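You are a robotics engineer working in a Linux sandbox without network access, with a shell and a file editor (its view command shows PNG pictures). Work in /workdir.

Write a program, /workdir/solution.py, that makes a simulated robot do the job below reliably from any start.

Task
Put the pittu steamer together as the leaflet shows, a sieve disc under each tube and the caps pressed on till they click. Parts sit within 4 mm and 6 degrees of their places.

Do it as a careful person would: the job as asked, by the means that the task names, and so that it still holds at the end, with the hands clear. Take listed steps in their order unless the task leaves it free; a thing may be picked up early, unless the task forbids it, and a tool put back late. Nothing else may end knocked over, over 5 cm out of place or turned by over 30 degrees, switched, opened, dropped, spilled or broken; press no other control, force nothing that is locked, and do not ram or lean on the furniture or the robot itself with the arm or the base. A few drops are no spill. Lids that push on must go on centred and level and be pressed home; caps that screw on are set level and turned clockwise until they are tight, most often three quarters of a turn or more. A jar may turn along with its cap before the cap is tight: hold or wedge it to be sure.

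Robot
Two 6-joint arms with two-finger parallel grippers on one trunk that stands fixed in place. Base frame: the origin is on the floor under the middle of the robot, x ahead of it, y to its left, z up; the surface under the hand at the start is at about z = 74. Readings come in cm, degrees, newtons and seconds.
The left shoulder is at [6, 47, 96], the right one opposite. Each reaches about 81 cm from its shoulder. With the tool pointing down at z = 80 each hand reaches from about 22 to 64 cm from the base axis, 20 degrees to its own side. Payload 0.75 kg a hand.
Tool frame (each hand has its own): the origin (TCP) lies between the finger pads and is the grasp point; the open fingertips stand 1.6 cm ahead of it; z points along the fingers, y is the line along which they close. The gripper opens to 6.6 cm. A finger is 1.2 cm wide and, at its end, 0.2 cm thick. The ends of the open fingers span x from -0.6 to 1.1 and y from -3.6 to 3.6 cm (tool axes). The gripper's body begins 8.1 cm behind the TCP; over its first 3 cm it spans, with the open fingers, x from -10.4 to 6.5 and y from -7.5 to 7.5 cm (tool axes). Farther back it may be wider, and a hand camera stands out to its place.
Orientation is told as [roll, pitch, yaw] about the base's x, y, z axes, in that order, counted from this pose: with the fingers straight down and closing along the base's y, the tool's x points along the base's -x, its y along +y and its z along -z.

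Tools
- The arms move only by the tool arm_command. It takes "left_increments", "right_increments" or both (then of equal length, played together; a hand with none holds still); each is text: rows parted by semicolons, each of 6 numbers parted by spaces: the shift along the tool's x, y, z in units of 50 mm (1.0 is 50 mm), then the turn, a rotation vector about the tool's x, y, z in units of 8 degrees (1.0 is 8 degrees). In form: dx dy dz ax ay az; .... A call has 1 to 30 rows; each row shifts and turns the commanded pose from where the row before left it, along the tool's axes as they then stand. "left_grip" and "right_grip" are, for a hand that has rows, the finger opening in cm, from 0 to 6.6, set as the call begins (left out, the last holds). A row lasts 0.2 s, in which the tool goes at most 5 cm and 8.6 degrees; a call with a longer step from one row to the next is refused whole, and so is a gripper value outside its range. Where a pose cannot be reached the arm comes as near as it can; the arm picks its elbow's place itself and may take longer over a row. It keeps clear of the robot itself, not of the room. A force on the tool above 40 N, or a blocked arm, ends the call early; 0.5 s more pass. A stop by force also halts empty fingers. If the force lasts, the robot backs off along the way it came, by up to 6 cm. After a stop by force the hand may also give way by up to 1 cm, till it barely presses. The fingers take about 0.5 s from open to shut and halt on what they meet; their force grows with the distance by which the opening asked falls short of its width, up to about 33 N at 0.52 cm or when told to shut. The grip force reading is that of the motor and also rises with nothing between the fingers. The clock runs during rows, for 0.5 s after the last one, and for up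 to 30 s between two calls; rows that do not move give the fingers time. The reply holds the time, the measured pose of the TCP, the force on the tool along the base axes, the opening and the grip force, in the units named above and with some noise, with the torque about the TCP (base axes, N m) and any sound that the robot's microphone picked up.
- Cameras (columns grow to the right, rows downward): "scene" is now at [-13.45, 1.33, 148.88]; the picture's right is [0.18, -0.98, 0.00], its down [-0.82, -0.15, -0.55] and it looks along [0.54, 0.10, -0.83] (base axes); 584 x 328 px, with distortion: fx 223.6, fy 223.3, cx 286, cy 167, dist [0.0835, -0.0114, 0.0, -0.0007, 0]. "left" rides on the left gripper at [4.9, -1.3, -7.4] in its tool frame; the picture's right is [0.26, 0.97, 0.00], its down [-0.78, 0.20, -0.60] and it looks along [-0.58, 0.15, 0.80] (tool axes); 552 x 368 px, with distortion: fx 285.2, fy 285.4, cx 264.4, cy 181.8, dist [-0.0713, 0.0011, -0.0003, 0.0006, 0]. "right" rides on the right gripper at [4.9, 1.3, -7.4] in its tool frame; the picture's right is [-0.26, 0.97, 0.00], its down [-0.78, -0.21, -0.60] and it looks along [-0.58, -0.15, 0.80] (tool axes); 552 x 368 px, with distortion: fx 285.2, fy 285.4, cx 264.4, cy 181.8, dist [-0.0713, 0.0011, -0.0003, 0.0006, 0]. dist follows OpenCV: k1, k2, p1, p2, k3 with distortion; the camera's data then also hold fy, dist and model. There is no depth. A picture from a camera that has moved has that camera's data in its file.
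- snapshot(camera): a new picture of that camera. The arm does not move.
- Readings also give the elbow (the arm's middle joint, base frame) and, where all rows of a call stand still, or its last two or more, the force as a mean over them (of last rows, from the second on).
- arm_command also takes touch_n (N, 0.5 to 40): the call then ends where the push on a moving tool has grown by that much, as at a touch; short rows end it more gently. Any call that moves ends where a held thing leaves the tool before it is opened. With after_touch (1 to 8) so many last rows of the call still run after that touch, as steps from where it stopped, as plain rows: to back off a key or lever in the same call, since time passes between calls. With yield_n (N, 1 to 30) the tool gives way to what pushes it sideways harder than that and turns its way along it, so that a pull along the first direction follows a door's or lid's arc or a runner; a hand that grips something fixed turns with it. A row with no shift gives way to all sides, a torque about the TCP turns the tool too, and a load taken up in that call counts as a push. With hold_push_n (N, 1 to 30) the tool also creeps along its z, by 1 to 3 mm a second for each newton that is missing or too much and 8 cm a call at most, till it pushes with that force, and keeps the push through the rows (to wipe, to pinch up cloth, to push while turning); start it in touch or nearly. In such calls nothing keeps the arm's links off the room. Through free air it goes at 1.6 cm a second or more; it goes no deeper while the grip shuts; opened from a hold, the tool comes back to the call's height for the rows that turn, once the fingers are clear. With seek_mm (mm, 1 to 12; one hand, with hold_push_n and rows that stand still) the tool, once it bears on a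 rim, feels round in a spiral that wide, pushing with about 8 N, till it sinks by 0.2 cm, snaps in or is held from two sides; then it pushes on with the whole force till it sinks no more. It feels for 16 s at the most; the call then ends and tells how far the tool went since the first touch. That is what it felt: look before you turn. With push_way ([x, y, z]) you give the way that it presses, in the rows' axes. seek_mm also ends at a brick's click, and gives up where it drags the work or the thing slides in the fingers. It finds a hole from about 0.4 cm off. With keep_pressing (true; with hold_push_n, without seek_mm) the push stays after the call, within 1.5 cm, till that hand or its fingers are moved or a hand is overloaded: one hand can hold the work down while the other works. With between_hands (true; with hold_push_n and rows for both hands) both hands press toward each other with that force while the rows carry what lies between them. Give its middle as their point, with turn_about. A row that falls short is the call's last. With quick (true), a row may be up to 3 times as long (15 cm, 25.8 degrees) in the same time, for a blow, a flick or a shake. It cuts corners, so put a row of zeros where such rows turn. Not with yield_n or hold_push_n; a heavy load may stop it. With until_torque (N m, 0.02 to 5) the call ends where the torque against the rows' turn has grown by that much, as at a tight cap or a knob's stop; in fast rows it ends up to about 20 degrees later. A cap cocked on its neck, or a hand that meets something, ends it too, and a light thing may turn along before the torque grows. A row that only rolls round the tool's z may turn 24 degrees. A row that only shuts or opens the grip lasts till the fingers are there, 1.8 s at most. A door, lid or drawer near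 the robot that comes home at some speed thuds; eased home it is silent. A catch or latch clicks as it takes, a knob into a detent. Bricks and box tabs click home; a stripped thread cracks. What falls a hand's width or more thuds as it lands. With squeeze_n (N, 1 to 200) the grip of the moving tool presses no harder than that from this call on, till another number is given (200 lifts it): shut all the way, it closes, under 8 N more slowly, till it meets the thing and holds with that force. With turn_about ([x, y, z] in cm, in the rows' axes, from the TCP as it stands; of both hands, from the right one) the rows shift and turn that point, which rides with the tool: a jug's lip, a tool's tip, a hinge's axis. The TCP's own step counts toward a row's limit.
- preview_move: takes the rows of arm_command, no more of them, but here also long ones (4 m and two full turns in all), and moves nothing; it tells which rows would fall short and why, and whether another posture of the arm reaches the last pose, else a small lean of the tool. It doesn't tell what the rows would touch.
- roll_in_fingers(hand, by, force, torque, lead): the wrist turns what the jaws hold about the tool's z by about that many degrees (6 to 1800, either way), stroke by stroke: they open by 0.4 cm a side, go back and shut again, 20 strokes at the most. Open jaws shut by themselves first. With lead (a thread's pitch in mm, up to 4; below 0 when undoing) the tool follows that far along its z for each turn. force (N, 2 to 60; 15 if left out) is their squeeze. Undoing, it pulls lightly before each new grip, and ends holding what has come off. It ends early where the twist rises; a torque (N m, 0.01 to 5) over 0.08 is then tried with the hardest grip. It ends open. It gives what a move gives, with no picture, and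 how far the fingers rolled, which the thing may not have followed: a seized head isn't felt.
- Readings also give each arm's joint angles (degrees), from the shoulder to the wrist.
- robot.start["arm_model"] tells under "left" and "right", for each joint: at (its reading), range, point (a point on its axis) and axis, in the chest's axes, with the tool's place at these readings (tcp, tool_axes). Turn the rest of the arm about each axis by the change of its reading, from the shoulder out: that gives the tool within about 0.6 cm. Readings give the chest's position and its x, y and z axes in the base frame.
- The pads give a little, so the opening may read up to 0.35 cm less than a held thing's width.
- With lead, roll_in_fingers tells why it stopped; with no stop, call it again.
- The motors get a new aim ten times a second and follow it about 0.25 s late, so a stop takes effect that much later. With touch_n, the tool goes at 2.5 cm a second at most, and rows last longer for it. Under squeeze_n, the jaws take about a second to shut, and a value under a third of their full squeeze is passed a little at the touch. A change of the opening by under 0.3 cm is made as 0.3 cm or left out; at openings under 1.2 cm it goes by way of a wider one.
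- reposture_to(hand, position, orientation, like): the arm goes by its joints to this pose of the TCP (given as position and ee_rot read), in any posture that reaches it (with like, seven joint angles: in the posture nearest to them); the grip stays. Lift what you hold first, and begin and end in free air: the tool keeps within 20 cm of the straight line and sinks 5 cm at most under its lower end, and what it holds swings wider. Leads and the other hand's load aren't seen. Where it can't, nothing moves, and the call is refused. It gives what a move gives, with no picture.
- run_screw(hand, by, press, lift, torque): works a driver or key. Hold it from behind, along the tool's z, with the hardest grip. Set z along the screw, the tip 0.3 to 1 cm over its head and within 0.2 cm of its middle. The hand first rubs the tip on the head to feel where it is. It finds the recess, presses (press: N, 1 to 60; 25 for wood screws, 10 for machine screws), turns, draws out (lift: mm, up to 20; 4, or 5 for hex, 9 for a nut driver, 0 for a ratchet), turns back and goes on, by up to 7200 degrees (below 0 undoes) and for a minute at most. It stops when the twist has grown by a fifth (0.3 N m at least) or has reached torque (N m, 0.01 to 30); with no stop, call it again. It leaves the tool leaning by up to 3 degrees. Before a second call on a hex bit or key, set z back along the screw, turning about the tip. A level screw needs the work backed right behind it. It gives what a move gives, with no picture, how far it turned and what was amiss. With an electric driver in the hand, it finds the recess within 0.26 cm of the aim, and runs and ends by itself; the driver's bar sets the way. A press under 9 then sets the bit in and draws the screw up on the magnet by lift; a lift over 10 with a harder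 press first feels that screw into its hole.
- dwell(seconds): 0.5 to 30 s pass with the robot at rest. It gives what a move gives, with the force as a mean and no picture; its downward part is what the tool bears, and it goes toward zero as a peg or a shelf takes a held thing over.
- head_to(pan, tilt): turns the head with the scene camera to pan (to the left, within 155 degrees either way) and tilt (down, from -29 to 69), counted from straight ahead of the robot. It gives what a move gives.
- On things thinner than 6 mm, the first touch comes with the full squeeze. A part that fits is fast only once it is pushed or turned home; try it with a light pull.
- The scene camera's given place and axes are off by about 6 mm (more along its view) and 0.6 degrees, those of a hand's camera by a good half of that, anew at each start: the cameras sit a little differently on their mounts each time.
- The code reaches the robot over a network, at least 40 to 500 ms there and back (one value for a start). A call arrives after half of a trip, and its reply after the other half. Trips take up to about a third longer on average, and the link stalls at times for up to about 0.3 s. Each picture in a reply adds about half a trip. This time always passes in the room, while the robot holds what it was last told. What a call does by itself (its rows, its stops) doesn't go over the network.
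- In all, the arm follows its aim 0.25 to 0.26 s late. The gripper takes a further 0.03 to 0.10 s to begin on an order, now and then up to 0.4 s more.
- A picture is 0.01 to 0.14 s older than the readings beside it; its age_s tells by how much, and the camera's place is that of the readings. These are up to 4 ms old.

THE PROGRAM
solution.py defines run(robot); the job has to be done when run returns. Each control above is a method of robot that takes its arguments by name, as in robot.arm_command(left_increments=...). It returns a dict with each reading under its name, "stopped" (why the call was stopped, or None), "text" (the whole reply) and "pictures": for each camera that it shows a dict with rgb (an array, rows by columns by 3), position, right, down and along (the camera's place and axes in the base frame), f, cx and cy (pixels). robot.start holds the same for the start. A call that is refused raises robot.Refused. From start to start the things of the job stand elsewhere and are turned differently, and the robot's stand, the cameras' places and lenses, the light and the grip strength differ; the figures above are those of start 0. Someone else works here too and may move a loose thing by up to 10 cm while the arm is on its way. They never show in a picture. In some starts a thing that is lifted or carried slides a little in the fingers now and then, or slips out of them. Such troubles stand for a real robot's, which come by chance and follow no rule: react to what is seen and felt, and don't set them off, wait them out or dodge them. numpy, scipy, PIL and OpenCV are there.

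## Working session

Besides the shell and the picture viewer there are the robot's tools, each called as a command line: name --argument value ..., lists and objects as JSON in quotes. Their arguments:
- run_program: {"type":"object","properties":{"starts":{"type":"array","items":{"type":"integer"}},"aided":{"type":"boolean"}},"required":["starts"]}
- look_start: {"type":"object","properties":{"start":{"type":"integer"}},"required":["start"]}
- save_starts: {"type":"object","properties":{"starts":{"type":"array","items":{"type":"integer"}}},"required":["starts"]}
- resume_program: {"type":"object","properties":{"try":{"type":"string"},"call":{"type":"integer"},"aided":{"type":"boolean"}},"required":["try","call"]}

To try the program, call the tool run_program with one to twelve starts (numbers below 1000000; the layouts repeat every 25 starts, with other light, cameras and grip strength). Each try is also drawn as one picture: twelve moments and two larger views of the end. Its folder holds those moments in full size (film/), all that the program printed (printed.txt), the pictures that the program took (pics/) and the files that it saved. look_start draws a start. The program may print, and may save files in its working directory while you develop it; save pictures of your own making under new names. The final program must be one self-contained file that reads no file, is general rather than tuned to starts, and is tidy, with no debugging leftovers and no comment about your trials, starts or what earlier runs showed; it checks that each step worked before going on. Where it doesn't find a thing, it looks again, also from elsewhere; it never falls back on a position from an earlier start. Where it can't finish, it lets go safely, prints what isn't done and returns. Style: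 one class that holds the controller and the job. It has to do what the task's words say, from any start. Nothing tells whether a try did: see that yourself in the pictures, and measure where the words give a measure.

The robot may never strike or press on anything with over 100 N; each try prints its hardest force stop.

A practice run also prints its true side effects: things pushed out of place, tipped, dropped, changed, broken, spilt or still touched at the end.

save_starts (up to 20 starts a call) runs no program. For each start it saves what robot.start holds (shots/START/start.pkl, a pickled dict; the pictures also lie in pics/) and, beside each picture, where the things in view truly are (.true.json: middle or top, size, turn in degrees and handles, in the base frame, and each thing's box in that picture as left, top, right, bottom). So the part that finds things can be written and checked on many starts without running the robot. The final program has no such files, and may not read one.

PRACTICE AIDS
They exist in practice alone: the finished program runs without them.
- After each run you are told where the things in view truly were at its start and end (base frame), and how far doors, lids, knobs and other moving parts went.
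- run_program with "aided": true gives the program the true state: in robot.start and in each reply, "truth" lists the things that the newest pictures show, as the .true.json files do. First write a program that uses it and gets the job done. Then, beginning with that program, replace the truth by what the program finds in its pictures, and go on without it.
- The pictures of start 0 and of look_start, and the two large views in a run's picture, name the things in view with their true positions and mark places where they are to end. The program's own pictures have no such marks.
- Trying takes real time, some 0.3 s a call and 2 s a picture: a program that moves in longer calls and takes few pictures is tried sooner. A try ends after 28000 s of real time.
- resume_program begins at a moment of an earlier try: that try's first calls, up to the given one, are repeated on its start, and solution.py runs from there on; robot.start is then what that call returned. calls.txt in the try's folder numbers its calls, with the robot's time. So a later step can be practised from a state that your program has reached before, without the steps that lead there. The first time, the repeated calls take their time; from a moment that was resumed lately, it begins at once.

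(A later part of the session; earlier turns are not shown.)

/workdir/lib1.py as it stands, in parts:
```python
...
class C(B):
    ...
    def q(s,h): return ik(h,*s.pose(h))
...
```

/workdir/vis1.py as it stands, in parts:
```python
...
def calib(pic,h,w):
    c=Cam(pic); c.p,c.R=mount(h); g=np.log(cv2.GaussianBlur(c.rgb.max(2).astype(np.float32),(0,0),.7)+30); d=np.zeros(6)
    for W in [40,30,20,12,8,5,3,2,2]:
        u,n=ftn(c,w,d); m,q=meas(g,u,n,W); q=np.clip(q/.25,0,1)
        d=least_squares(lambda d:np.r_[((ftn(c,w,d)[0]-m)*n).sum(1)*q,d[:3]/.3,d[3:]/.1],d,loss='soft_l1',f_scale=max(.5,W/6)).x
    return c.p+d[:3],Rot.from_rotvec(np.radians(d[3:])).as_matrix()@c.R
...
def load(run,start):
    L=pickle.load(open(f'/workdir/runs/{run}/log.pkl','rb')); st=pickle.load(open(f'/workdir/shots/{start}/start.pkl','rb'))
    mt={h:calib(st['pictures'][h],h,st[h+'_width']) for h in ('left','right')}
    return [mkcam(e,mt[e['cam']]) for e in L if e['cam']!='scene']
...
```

View /workdir/tmp/v.png

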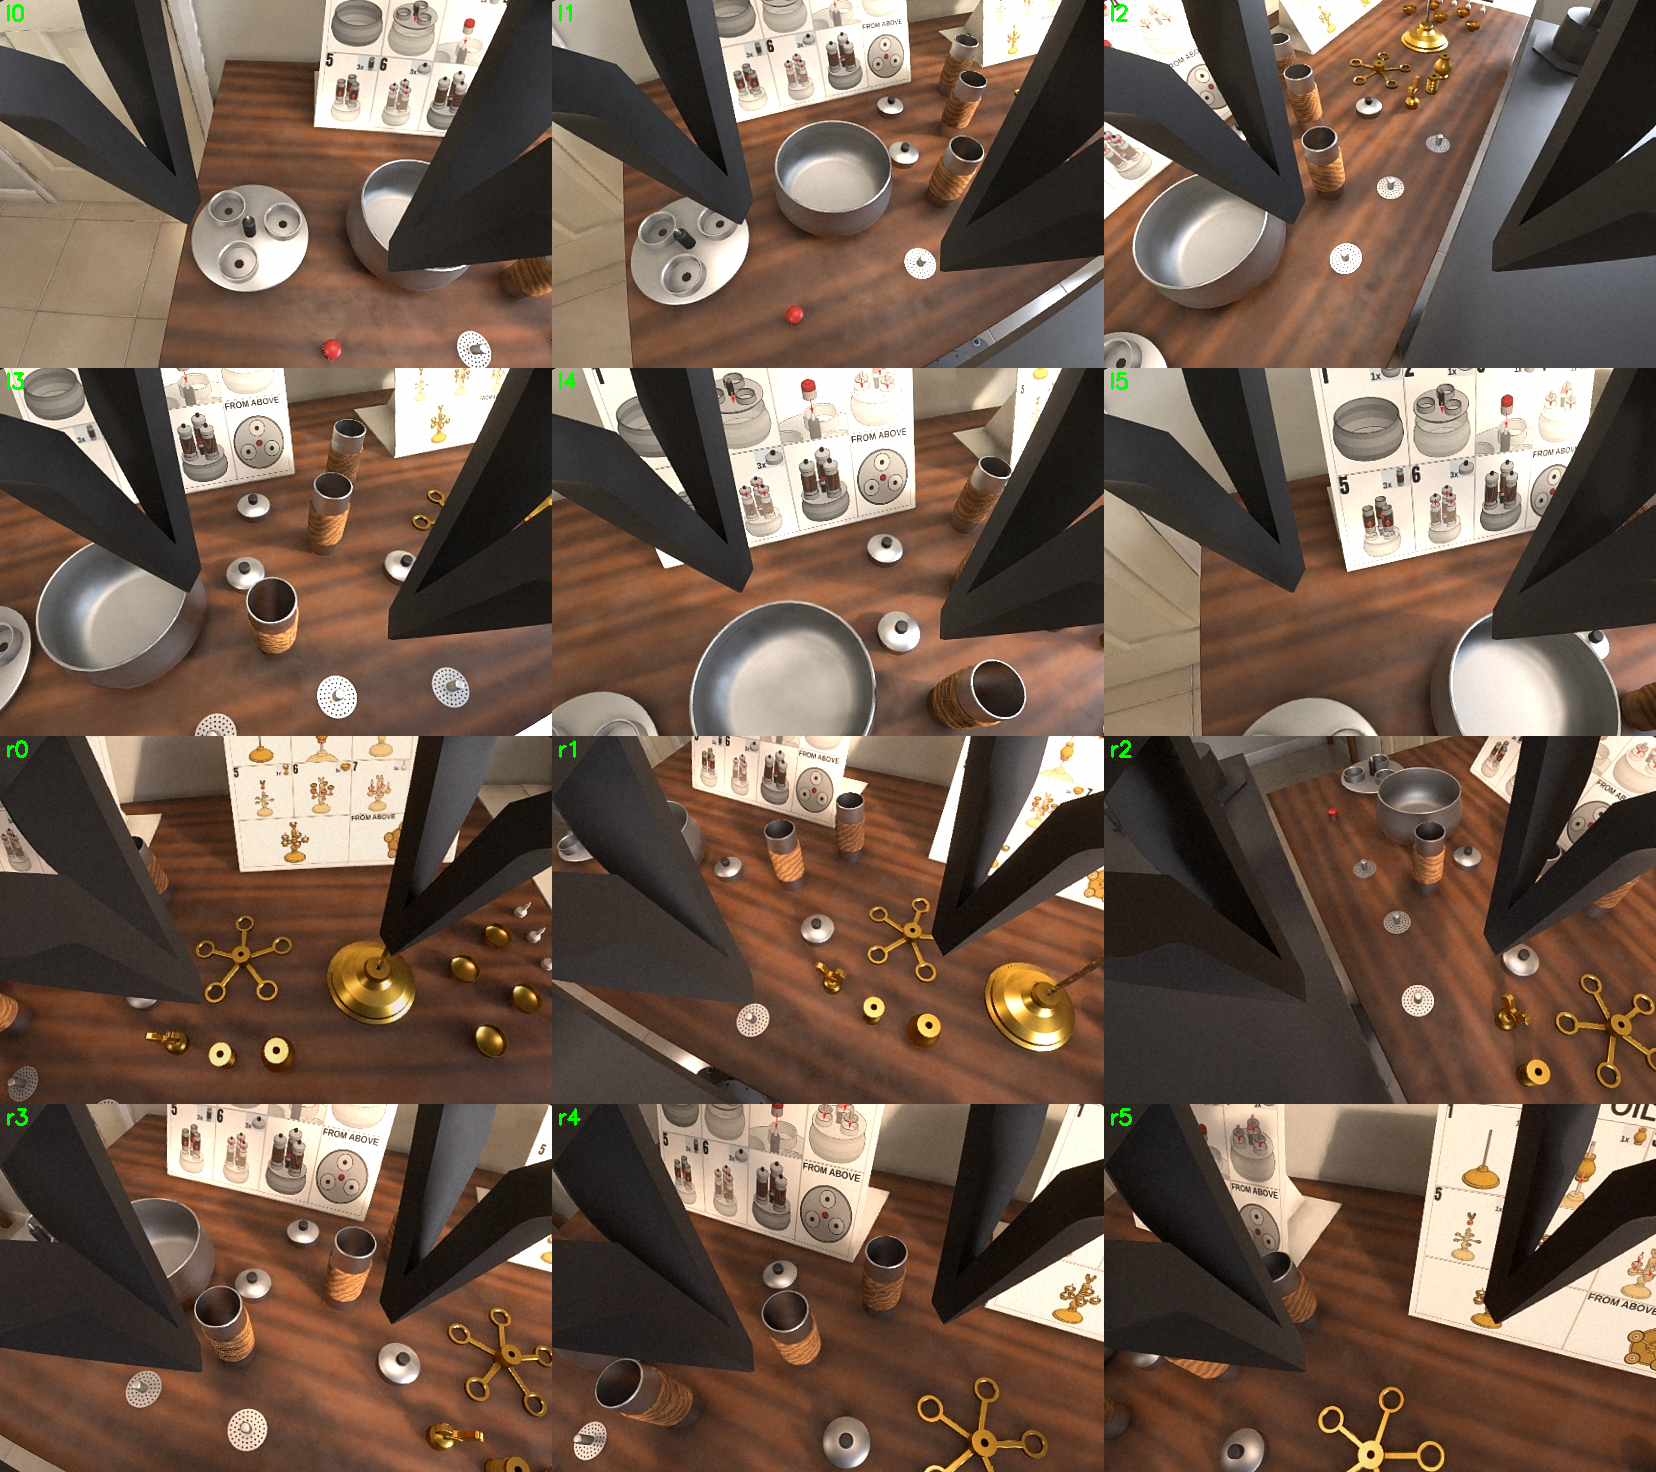

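View /workdir/tmp/v2.png

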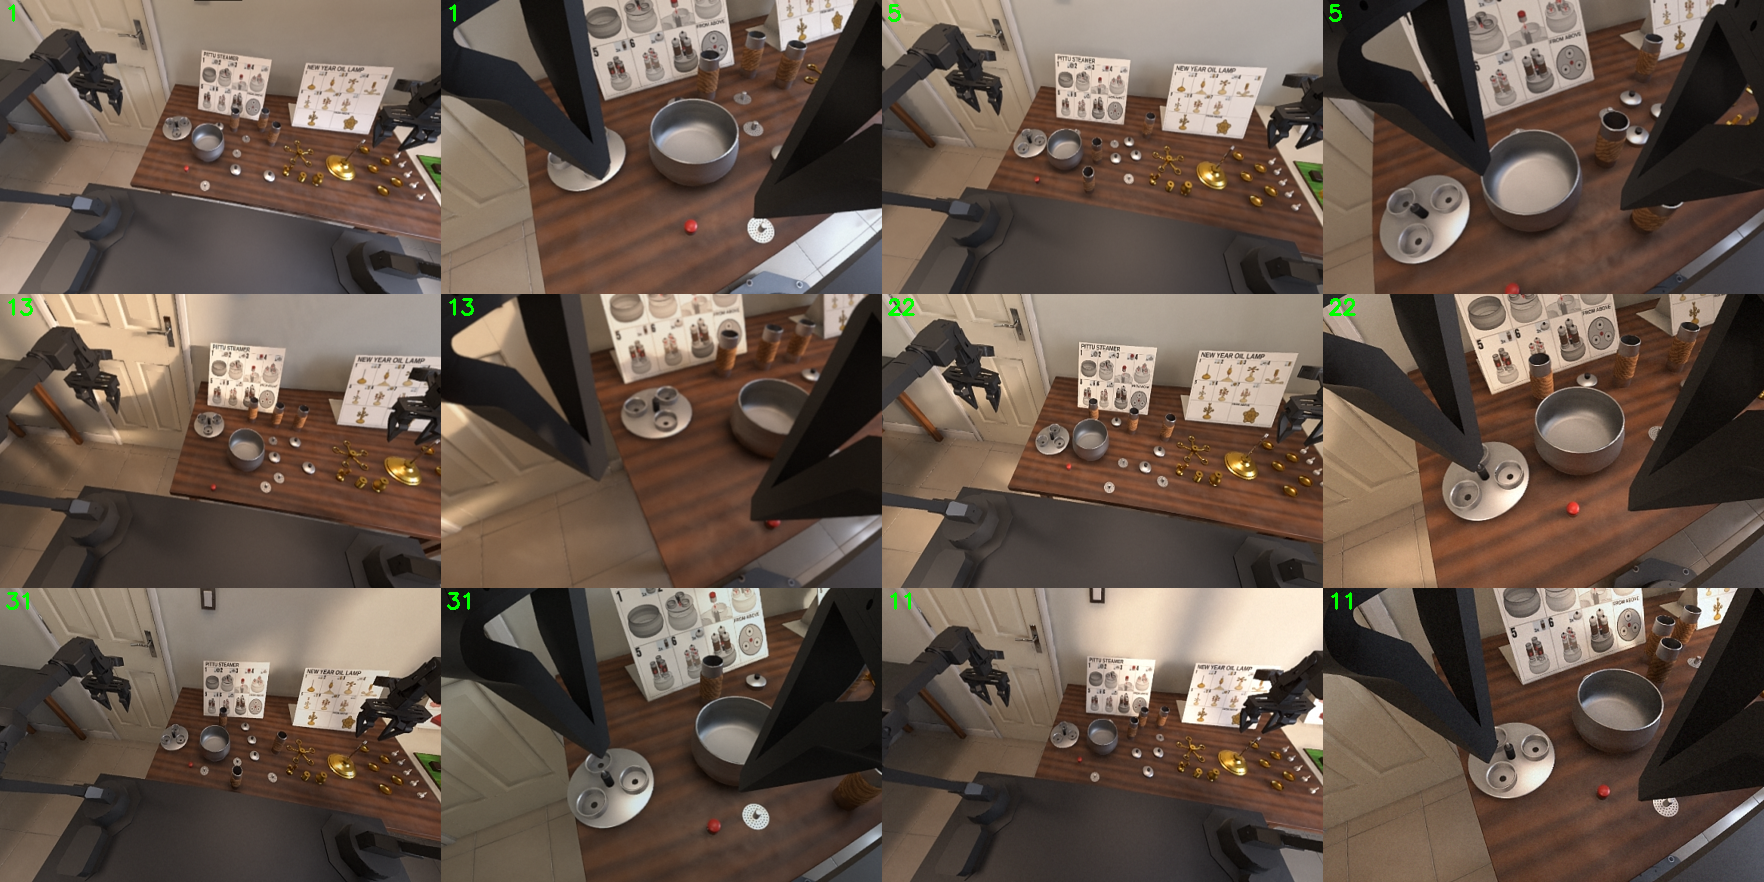

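```bash
mkdir -p /workdir/src; cd /workdir; cat > src/a_geom.py <<'E'
"""Puts the pittu steamer together: lid, valve weight, sieve discs, tubes and caps.

Lengths are in cm, angles in radians, poses are 4 x 4 matrices. One Kalman filter holds the
errors of the arms and cameras together with the poses of the parts; it is fed by fitting the
parts' outlines to the edges in each picture.
"""
from types import SimpleNamespace

import cv2
import numpy as np
from scipy.ndimage import map_coordinates
from scipy.optimize import least_squares
from scipy.spatial.transform import Rotation

DEG = np.pi / 180
TABLE = 74.0
HANDS = ("left", "right")
SIDE = {"left": -1, "right": 1}
SHOULDER = {"left": np.array([6.0, 47.0, 96.0]), "right": np.array([6.0, -47.0, 96.0])}
DOWN = np.diag([-1.0, 1.0, -1.0])
OPEN = 6.6
PINCH = np.array([0.3, 0.0, 1.0])  # middle of the finger pads, tool frame
STICTION = np.array([0.22, 0.62, 0.42, 0.05, 0.08, 0.25]) * DEG  # lag of each joint as it breaks loose
WANDER = np.array([0.06, 0.08, 0.10, 0.20, 0.20, 0.20]) * DEG  # joint errors that change with posture
GREY, ORANGE, RED = range(3)


# ---------------------------------------------------------------- poses and arm kinematics

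def turn(vector):
    return cv2.Rodrigues(np.asarray(vector, float))[0]


def rot_y(angle):
    c, s = np.cos(angle), np.sin(angle)
    return np.array([[c, 0, s], [0, 1, 0], [-s, 0, c]])


def rot_z(angle):
    c, s = np.cos(angle), np.sin(angle)
    return np.array([[c, -s, 0], [s, c, 0], [0, 0, 1]])


def rotvec(matrix):
    return Rotation.from_matrix(matrix).as_rotvec()


def frame(place=(0, 0, 0), axes=np.eye(3)):
    pose = np.eye(4)
    pose[:3, :3], pose[:3, 3] = axes, place
    return pose


def nudge(error, pivot=np.zeros(3)):
    """Pose that shifts by error[:3] and turns by error[3:] about the pivot."""
    axes = turn(error[3:])
    return frame(error[:3] + pivot - axes @ pivot, axes)


def raised(pose, height):
    return frame((0, 0, height)) @ pose


def apply(pose, points):
    return points @ pose[:3, :3].T + pose[:3, 3]


def unit(vectors):
    return vectors / np.maximum(np.linalg.norm(vectors, axis=-1, keepdims=True), 1e-9)


def bearing(hand, place):
    offset = place[:2] - SHOULDER[hand][:2]
    return np.arctan2(offset[1], offset[0])


def tool_axes(heading, tilt):
    """Fingers pointing down, leaning out toward the heading by tilt, closing level."""
    return rot_z(heading) @ rot_y(-tilt) @ DOWN


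def forward(hand, q):
    side = SIDE[hand]
    upper = rot_z(side * q[0]) @ rot_y(q[1])
    fore = upper @ rot_y(q[2])
    axes = fore @ rot_z(side * q[3]) @ rot_y(q[4]) @ rot_z(side * q[5])
    return frame(SHOULDER[hand] + upper @ [5.96, 0, 30] + 30 * fore[:, 2] + 19.97 * axes[:, 2], axes)


def inverse(hand, pose):
    """Joint angles for a tool pose; the arm is stretched where the pose is out of reach."""
    side, upper, crank = SIDE[hand], np.hypot(5.96, 30), np.arctan2(5.96, 30)
    wrist = pose[:3, 3] - 19.97 * pose[:3, 2] - SHOULDER[hand]
    waist = np.arctan2(wrist[1], wrist[0])
    bend = np.arccos(np.clip((wrist @ wrist - upper ** 2 - 900) / (60 * upper), -1, 1))
    shoulder = (np.arctan2(np.hypot(*wrist[:2]), wrist[2]) - crank
                - np.arctan2(30 * np.sin(bend), upper + 30 * np.cos(bend)))
    rest = (rot_z(waist) @ rot_y(shoulder + bend + crank)).T @ pose[:3, :3]
    return np.array([side * waist, shoulder, bend + crank, side * np.arctan2(rest[1, 2], rest[0, 2]),
                     np.arccos(np.clip(rest[2, 2], -1, 1)), side * np.arctan2(rest[2, 1], -rest[2, 0])])


def jacobian(hand, q):
    """Shift of the TCP for a turn of each joint."""
    place = forward(hand, q)[:3, 3]
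    return np.array([forward(hand, q + 1e-5 * step)[:3, 3] - place for step in np.eye(6)]).T / 1e-5


# ---------------------------------------------------------------- shapes of the parts

def edge(arc, z, r, sign, layer=GREY, rounding=0.0, at=(0.0, 0.0)):
    """A circle about the z axis ('all', or its 'near' or 'far' half) or the two 'sides' of a
    cylinder. sign is 1 where the picture's layer falls outward, -1 where it rises."""
    return SimpleNamespace(arc=arc, z=z, r=r, sign=sign, layer=layer, rounding=rounding, at=np.array(at))


SOCKETS = [5.1 * np.array([np.cos(a), np.sin(a)]) for a in np.arange(3) * 120 * DEG]
# solids: upright hollow cylinders (x, y, bottom, top, outer radius, inner radius)
SHAPES = {
    "pot": SimpleNamespace(
        count=1, radius=9.3, height=8.8, face=8.8,
        edges=[edge("all", 8.8, 8.49, 1), edge("all", 8.8, 8.16, -1)],
        solids=[(0, 0, 0, 8.8, 8.49, 8.16), (0, 0, 1, 7, 9.2, 8.16)]),
    "lid": SimpleNamespace(
        count=1, radius=8.8, height=6.0, face=1.1,
        edges=[edge("all", 1.07, 8.81, 1), edge("near", 1.19, 0.86, -1), edge("far", 4.6, 0.86, -1),
               edge("sides", (1.3, 4.4), 0.86, -1)]
        + [edge("all", z, r, sign, at=at) for at in SOCKETS
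           for z, r, sign in ((2.94, 2.82, 1), (2.94, 2.58, -1), (1.18, 0.63, -1))],
        solids=[(0, 0, 0.9, 1.1, 8.8, 0), (0, 0, 1, 4.5, 0.86, 0), (0, 0, 4, 5.9, 0.3, 0)]
        + [(*at, 1, 2.94, 2.82, 2.58) for at in SOCKETS]),
    "valve": SimpleNamespace(
        count=1, radius=1.1, height=2.4, face=1.9,
        edges=[edge("near", 1.42, 1.1, 1, RED), edge("far", 2.4, 1.1, 1, RED, 0.53),
               edge("sides", (1.42, 1.87), 1.1, 1, RED)],
        solids=[(0, 0, 0, 2.1, 1.1, 0)]),
    "disc": SimpleNamespace(
        count=3, radius=2.4, height=2.4, face=0.2,
        edges=[edge("all", 0.2, 2.38, 1), edge("sides", (0.4, 2.1), 0.59, 0),
               edge("far", 2.4, 0.59, 0, rounding=0.1)],
        solids=[(0, 0, 0, 0.2, 2.38, 0), (0, 0, 0, 2.4, 0.59, 0)]),
    "tube": SimpleNamespace(
        count=3, radius=2.65, height=12.5, face=12.5,
        edges=[edge("all", 12.5, 2.43, 1), edge("all", 12.5, 2.19, -1),
               edge("sides", (9.8, 12.3), 2.42, 0), edge("sides", (3.25, 9.2), 2.58, 1, ORANGE),
               edge("near", 9.42, 2.4, -1, ORANGE), edge("near", 3.04, 2.6, 1, ORANGE),
               edge("near", 0, 2.42, 0), edge("sides", (0.2, 2.6), 2.42, 0)],
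        solids=[(0, 0, 0, 12.5, 2.42, 2.19), (0, 0, 3.15, 9.27, 2.58, 2.19)]),
    "cap": SimpleNamespace(
        count=3, radius=2.8, height=3.4, face=1.5,
        edges=[edge("all", 1.44, 2.73, 1), edge("near", 2.28, 0.75, -1),
               edge("far", 3.4, 0.75, -1, rounding=0.22), edge("sides", (2.28, 3.15), 0.75, -1),
               edge("near", 0, 2.75, 0), edge("sides", (0.1, 1.34), 2.75, 0)],
        solids=[(0, 0, 0, 1.44, 2.73, 0), (0, 0, 0, 1.84, 2.0, 0), (0, 0, 0, 2.14, 1.2, 0),
                (0, 0, 0, 3.3, 0.75, 0)]),
}


def outline(edges, eye, density):
    """Points of the edges as seen from the eye (part frame), density points to the cm."""
    rows = []
    for index, e in enumerate(edges):
        sight = eye[:2] - e.at
        toward, half = np.arctan2(sight[1], sight[0]), np.arccos(min(1.0, e.r / max(np.hypot(*sight), 1e-6)))
        if e.arc == "sides":
            n = int(np.clip((e.z[1] - e.z[0]) * density * np.hypot(*sight) / np.linalg.norm(eye), 1, 12))
            angle = toward + np.repeat([-half, half], n)
            z = np.tile(e.z[0] + (e.z[1] - e.z[0]) * (np.arange(n) + 0.5) / n, 2)
        else:
            low, high = {"all": (0, 2 * np.pi), "near": (-half, half), "far": (half, 2 * np.pi - half)}[e.arc]
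            n = int(np.clip((high - low) * e.r * density, 3, 80))
            angle = toward + low + (high - low) * (np.arange(n) + 0.5) / n
            z = np.full(n, e.z - e.rounding)
        out = np.c_[np.cos(angle), np.sin(angle), 0 * z]
        points = np.c_[e.at + (e.r - e.rounding) * out[:, :2], z]
        along = np.tile([0, 0, 1.0], (len(z), 1)) if e.arc == "sides" else np.c_[-out[:, 1], out[:, 0], 0 * z]
        normal = unit(np.cross(along, eye - points))
        out[:, 2] = {"far": 1, "near": -1}.get(e.arc, 0)
        normal *= np.sign((normal * out).sum(1))[:, None]
        rows.append(np.c_[points + e.rounding * normal, normal, np.tile([e.sign, e.layer, index], (len(z), 1))])
    rows = np.vstack(rows)
    return rows[:, :3], rows[:, 3:6], *rows[:, 6:].T.astype(int)


def hidden(points, eye, solids, margin=0.06):
    """Which of the points the solids hide from the eye (all in one frame)."""
    ray = eye - points
    rise = np.where(abs(ray[:, 2]) < 1e-6, 1e-6, ray[:, 2])
    covered = np.zeros(len(points), bool)
    for x, y, bottom, top, outer, inner in solids:
        enter, leave = np.sort(np.clip((np.c_[bottom + margin, top - margin] - points[:, 2:]) / rise[:, None], 0, 1)).T
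        start = points[:, :2] - (x, y)
        nearest = np.clip(-(start * ray[:, :2]).sum(1) / np.maximum((ray[:, :2] ** 2).sum(1), 1e-9), enter, leave)
        least, first, last = (np.hypot(*(start + t[:, None] * ray[:, :2]).T) for t in (nearest, enter, leave))
        covered |= (leave > enter) & (least < outer - margin) & (np.maximum(first, last) > inner + margin * (inner > 0))
    return covered


# ---------------------------------------------------------------- pictures

def lens_of(picture):
    return SimpleNamespace(f=np.array([picture["f"], picture["fy"]]), c=np.array([picture["cx"], picture["cy"]]),
                           dist=np.array(picture["dist"], float), size=np.array(picture["rgb"].shape[1::-1]))


def project(lens, camera, points):
    """Pixels of the points; far outside the picture for points that the lens cannot see."""
    local = (points - camera[:3, 3]) @ camera[:3, :3]
    depth = np.maximum(local[..., 2], 0.01)
    x, y = local[..., 0] / depth, local[..., 1] / depth
    r = np.minimum(x * x + y * y, 3)
    k1, k2, p1, p2 = lens.dist[:4]
    scale = 1 + k1 * r + k2 * r * r
    bent = [x * scale + np.clip(2 * p1 * x * y + p2 * (r + 2 * x * x), -0.1, 0.1),
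            y * scale + np.clip(p1 * (r + 2 * y * y) + 2 * p2 * x * y, -0.1, 0.1)]
    return np.stack(bent, -1) * lens.f + lens.c


def project_edges(lens, camera, points, normals):
    """Pixels of edge points, and the outward normals of the edges in the picture."""
    pixels = project(lens, camera, points)
    along = project(lens, camera, points + 0.01 * unit(np.cross(normals, camera[:3, 3] - points))) - pixels
    return pixels, unit(np.stack([-along[..., 1], along[..., 0]], -1))


def sight_lines(lens, camera, pixels):
    matrix = np.array([[lens.f[0], 0, lens.c[0]], [0, lens.f[1], lens.c[1]], [0, 0, 1]])
    flat = cv2.undistortPoints(pixels.astype(float)[:, None], matrix, lens.dist)[:, 0]
    return np.c_[flat, np.ones(len(flat))] @ camera[:3, :3].T


def lookup(image, pixels, *planes):
    """Values at the nearest pixels; pixels outside the image give those of its border."""
    column, row = np.moveaxis(np.clip(pixels + 0.5, 0, np.array(image.shape[:-3:-1]) - 1).astype(int), -1, 0)
    return image[(*planes, row, column)]


def layers_of(rgb):
    red, green, blue = cv2.split(cv2.GaussianBlur(rgb.astype(np.float32), (0, 0), 0.7))
    return np.array([np.sqrt((green + 2 * blue) / 3) / 8, 2 * (red - blue) / (red + blue + 30),
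                     2 * (red - green) / (red + green + 30)])


def slopes_of(layers):
    """Gradients of the layers (x, y), saturating toward unit length."""
    dy, dx = np.gradient(layers, axis=(1, 2))
    return np.array([dx, dy]) / np.sqrt(dx * dx + dy * dy + 0.025 ** 2)


def edge_maps(slopes, clear):
    """For each layer and each of 12 directions: is there an edge within some 3 pixels? (half size)"""
    maps = []
    for dx, dy in slopes.swapaxes(0, 1) * clear:
        for angle in np.arange(12) * 30 * DEG:
            match = np.maximum(dx * np.float32(np.cos(angle)) + dy * np.float32(np.sin(angle)), 0) ** 4
            maps.append(cv2.GaussianBlur(cv2.dilate(match, np.ones((3, 3)))[::2, ::2], (0, 0), 0.8))
    maps = np.array(maps)
    maps[:, [0, -1]] = maps[:, :, [0, -1]] = 0
    return maps


def edge_plane(normals, sign, layer):
    angle = np.arctan2(-sign * normals[..., 1], -sign * normals[..., 0])
    return layer * 12 + np.round(angle / (30 * DEG)).astype(int) % 12


def find_edges(layers, pixels, normals, sign, layer, reach, bias=1.0):
    """Offset and contrast of the best edge within reach along each normal."""
    offsets = np.arange(-reach - 1.5, reach + 1.51, 0.5)
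    probes = pixels[:, None] + offsets[:, None] * normals[:, None]
    values = map_coordinates(layers, [np.repeat(layer[:, None], len(offsets), 1), probes[..., 1], probes[..., 0]],
                             order=1, mode="nearest")
    fall, offsets = values[:, :-4] - values[:, 4:], offsets[2:-2]
    fall = np.where(sign[:, None] == 0, abs(fall), sign[:, None] * fall)
    left, middle, right = fall[:, :-2], fall[:, 1:-1], fall[:, 2:]
    peaks = np.where((middle >= right) & (middle > left), np.maximum(middle, 0), 0)
    best = np.arange(len(pixels)), (np.sqrt(peaks) * np.exp(-bias * (offsets[1:-1] / reach) ** 2)).argmax(1)
    bend = np.minimum(left[best] - 2 * middle[best] + right[best], -1e-9)
    return offsets[1:-1][best[1]] + np.clip(0.25 * (left[best] - right[best]) / bend, -0.5, 0.5), peaks[best]


def nominal_mount(hand):
    along = unit(np.array([-0.5765, -0.1525 * SIDE[hand], 0.8027]))
    down = unit(np.cross(along, [-0.2557 * SIDE[hand], 0.9668, 0]))
    return frame((4.85, 1.27 * SIDE[hand], -7.42), np.c_[np.cross(down, along), down, along])


def fit_mount(hand, pictures, width):
    """Pose of a hand's camera in the tool frame, from the edges of the open fingers."""
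    lens, nominal = lens_of(pictures[0]), nominal_mount(hand)
    light = np.mean([picture["rgb"].max(2) for picture in pictures], 0)
    layers = np.log(cv2.GaussianBlur(light, (0, 0), 0.7) + 30)[None]
    back, across = np.linspace(0.3, 4, 16)[:, None], np.linspace(0.2, 0.8, 8)[:, None]
    lines = [((-0.143, 0, 1.516) + back * (-0.352, 0.095, -1), (-1, -1, 0)),
             ((-0.143, 0, 1.516) + across * (0.969, 0, 0), (0, -1, 1)),
             ((0.826, 0.226, 1.516) + 0.8 * back * (0.201, 0.433, -1), (1, 1, 0))]
    points, normals = [], []
    for mirror in ((1, 1, 1), (1, -1, 1)):
        for line, out in lines:
            points.append((line + (0, width / 2, 0)) * mirror)
            normal = unit(np.cross(points[-1][1] - points[-1][0], nominal[:3, 3] - points[-1]))
            normals.append(normal * np.sign(normal @ np.multiply(out, mirror))[:, None])
    points, normals = np.vstack(points), np.vstack(normals)
    error, zero = np.zeros(6), np.zeros(len(points), int)
    for reach in (40, 30, 20, 12, 8, 5, 3, 2, 2):
        pixels, out = project_edges(lens, nominal @ nudge(error), points, normals)
        offset, contrast = find_edges(layers, pixels, out, zero, zero, reach, bias=0)

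        def misfit(e):
            shift = ((project(lens, nominal @ nudge(e), points) - pixels) * out).sum(1)
            return np.r_[(shift - offset) * np.clip(contrast / 0.25, 0, 1), e[:3] / 0.3, e[3:] / (0.1 * DEG)]

        error = least_squares(misfit, error, loss="soft_l1", f_scale=max(0.5, reach / 6),
                              x_scale=[1, 1, 1, DEG, DEG, DEG]).x
    return nominal @ nudge(error)


def finger_mask(lens, mount, width):
    mask = np.zeros(lens.size[::-1], np.uint8)
    for side in (-1, 1):
        corners = np.array([(x, side * (width / 2 + y), 1.55 - t) for t in np.linspace(0, 7, 12)
                            for x in (-0.15 - 0.352 * t, 0.83 + 0.21 * t) for y in (0.09 * t, 0.23 + 0.44 * min(t, 5.5))])
        cv2.fillConvexPoly(mask, cv2.convexHull(np.int32(np.clip(project(lens, mount, corners), -2000, 2000))), 1)
    return cv2.dilate(mask, cv2.getStructuringElement(cv2.MORPH_ELLIPSE, (11, 11))) > 0
E
cat > tmp/f.py <<'E'
import sys;sys.path.insert(0,'/workdir');sys.path.insert(0,'/workdir/src')
from a_geom import *
import vis1,pickle
np.set_printoptions(precision=2,suppress=True,linewidth=200)
for s in (1,5,13,17,22,31,11,19):
    st=pickle.load(open(f'shots/{s}/start.pkl','rb')); L=pickle.load(open(f'runs/009_start{s}/log.pkl','rb'))
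    for h in HANDS:
        ps=[e['pic'] for e in L if e['cam']==h]
        a=fit_mount(h,[st['pictures'][h]],st[h+'_width']); b=fit_mount(h,ps,st[h+'_width']); c=fit_mount(h,[st['pictures'][h],ps[1]],st[h+'_width']); o=vis1.calib(st['pictures'][h],h,st[h+'_width'])
        print(s,h,a[:3,3]-b[:3,3],c[:3,3]-b[:3,3],o[0]-b[:3,3],b[:3,3]-nominal_mount(h)[:3,3],rotvec(b[:3,:3]@nominal_mount(h)[:3,:3].T)/DEG)
l=lens_of(ps[0]); cam=frame((0,0,0)); P=np.array([[1,0,10.]]); print(project_edges(l,cam,P,np.array([[1,0,0.]])))
E
python3 tmp/f.py
```

```text
1 left [-0.   -0.    0.01] [ 0.01  0.01 -0.01] [-0.    0.    0.01] [-0.13  0.39  0.05] [-0.03  0.03 -0.05]
1 right [ 0.   -0.01 -0.  ] [ 0.   -0.   -0.01] [ 0.    0.01 -0.  ] [-0.05  0.07 -0.09] [-0.12 -0.03  0.2 ]
5 left [-0.    0.   -0.01] [-0.    0.   -0.01] [-0.    0.   -0.01] [ 0.41 -0.09 -0.65] [ 0.01 -0.01 -0.01]
5 right [-0. -0.  0.] [ 0. -0.  0.] [-0.  0.  0.] [-0.11  0.17 -0.44] [-0.11 -0.01  0.14]
13 left [-0.   -0.   -0.01] [ 0.    0.   -0.02] [-0.   -0.02 -0.  ] [-0.39  0.36 -0.14] [ 0.13 -0.05 -0.22]
13 right [ 0.   -0.01 -0.01] [-0. -0. -0.] [-0.    0.02 -0.  ] [-0.23 -0.18 -0.28] [-0.15 -0.07  0.27]
17 left [-0.  0.  0.] [-0.    0.    0.01] [0.01 0.04 0.  ] [-0.33  0.15  0.47] [-0.41  0.13  0.58]
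17 right [ 0.   -0.   -0.01] [ 0. -0. -0.] [ 0.   -0.   -0.01] [-0.16  0.27  0.22] [-0.03 -0.    0.03]
22 left [-0.  0. -0.] [ 0.  0. -0.] [-0.  0. -0.] [-0.22  0.05  0.23] [ 0.02  0.02 -0.01]
22 right [ 0.01 -0.   -0.01] [ 0.   -0.   -0.01] [ 0.    0.02 -0.  ] [-0.11 -0.19  0.4 ] [-0.1  -0.07  0.2 ]
31 left [ 0.   -0.   -0.01] [ 0.01  0.   -0.01] [ 0.   -0.   -0.01] [ 0.65 -0.11 -0.58] [ 0.02  0.03 -0.02]
31 right [-0. -0.  0.] [-0. -0. -0.] [-0.   -0.    0.01] [ 0.28 -0.18 -0.29] [-0.01 -0.    0.03]
11 left [0. 0. 0.] [ 0.  0. -0.] [-0.   -0.01  0.  ] [ 0.19  0.49 -0.01] [ 0.04 -0.02 -0.19]
11 right [-0.2  -0.37  0.67] [-0.   -0.01  0.01] [-0.18 -0.44  0.65] [ 0.4   0.37 -0.04] [-0.13 -0.04  0.13]
19 left [-0.    0.   -0.01] [0. 0. 0.] [-0.   -0.   -0.01] [-0.52  0.43  0.26] [ 0.04 -0.03 -0.09]
19 right [ 0.   -0.   -0.01] [ 0.    0.   -0.01] [ 0.01 -0.05 -0.03] [-0.04  0.37  0.05] [-0.33 -0.07  0.41]
(array([[292.9, 181.8]]), array([[-1., -0.]]))
```

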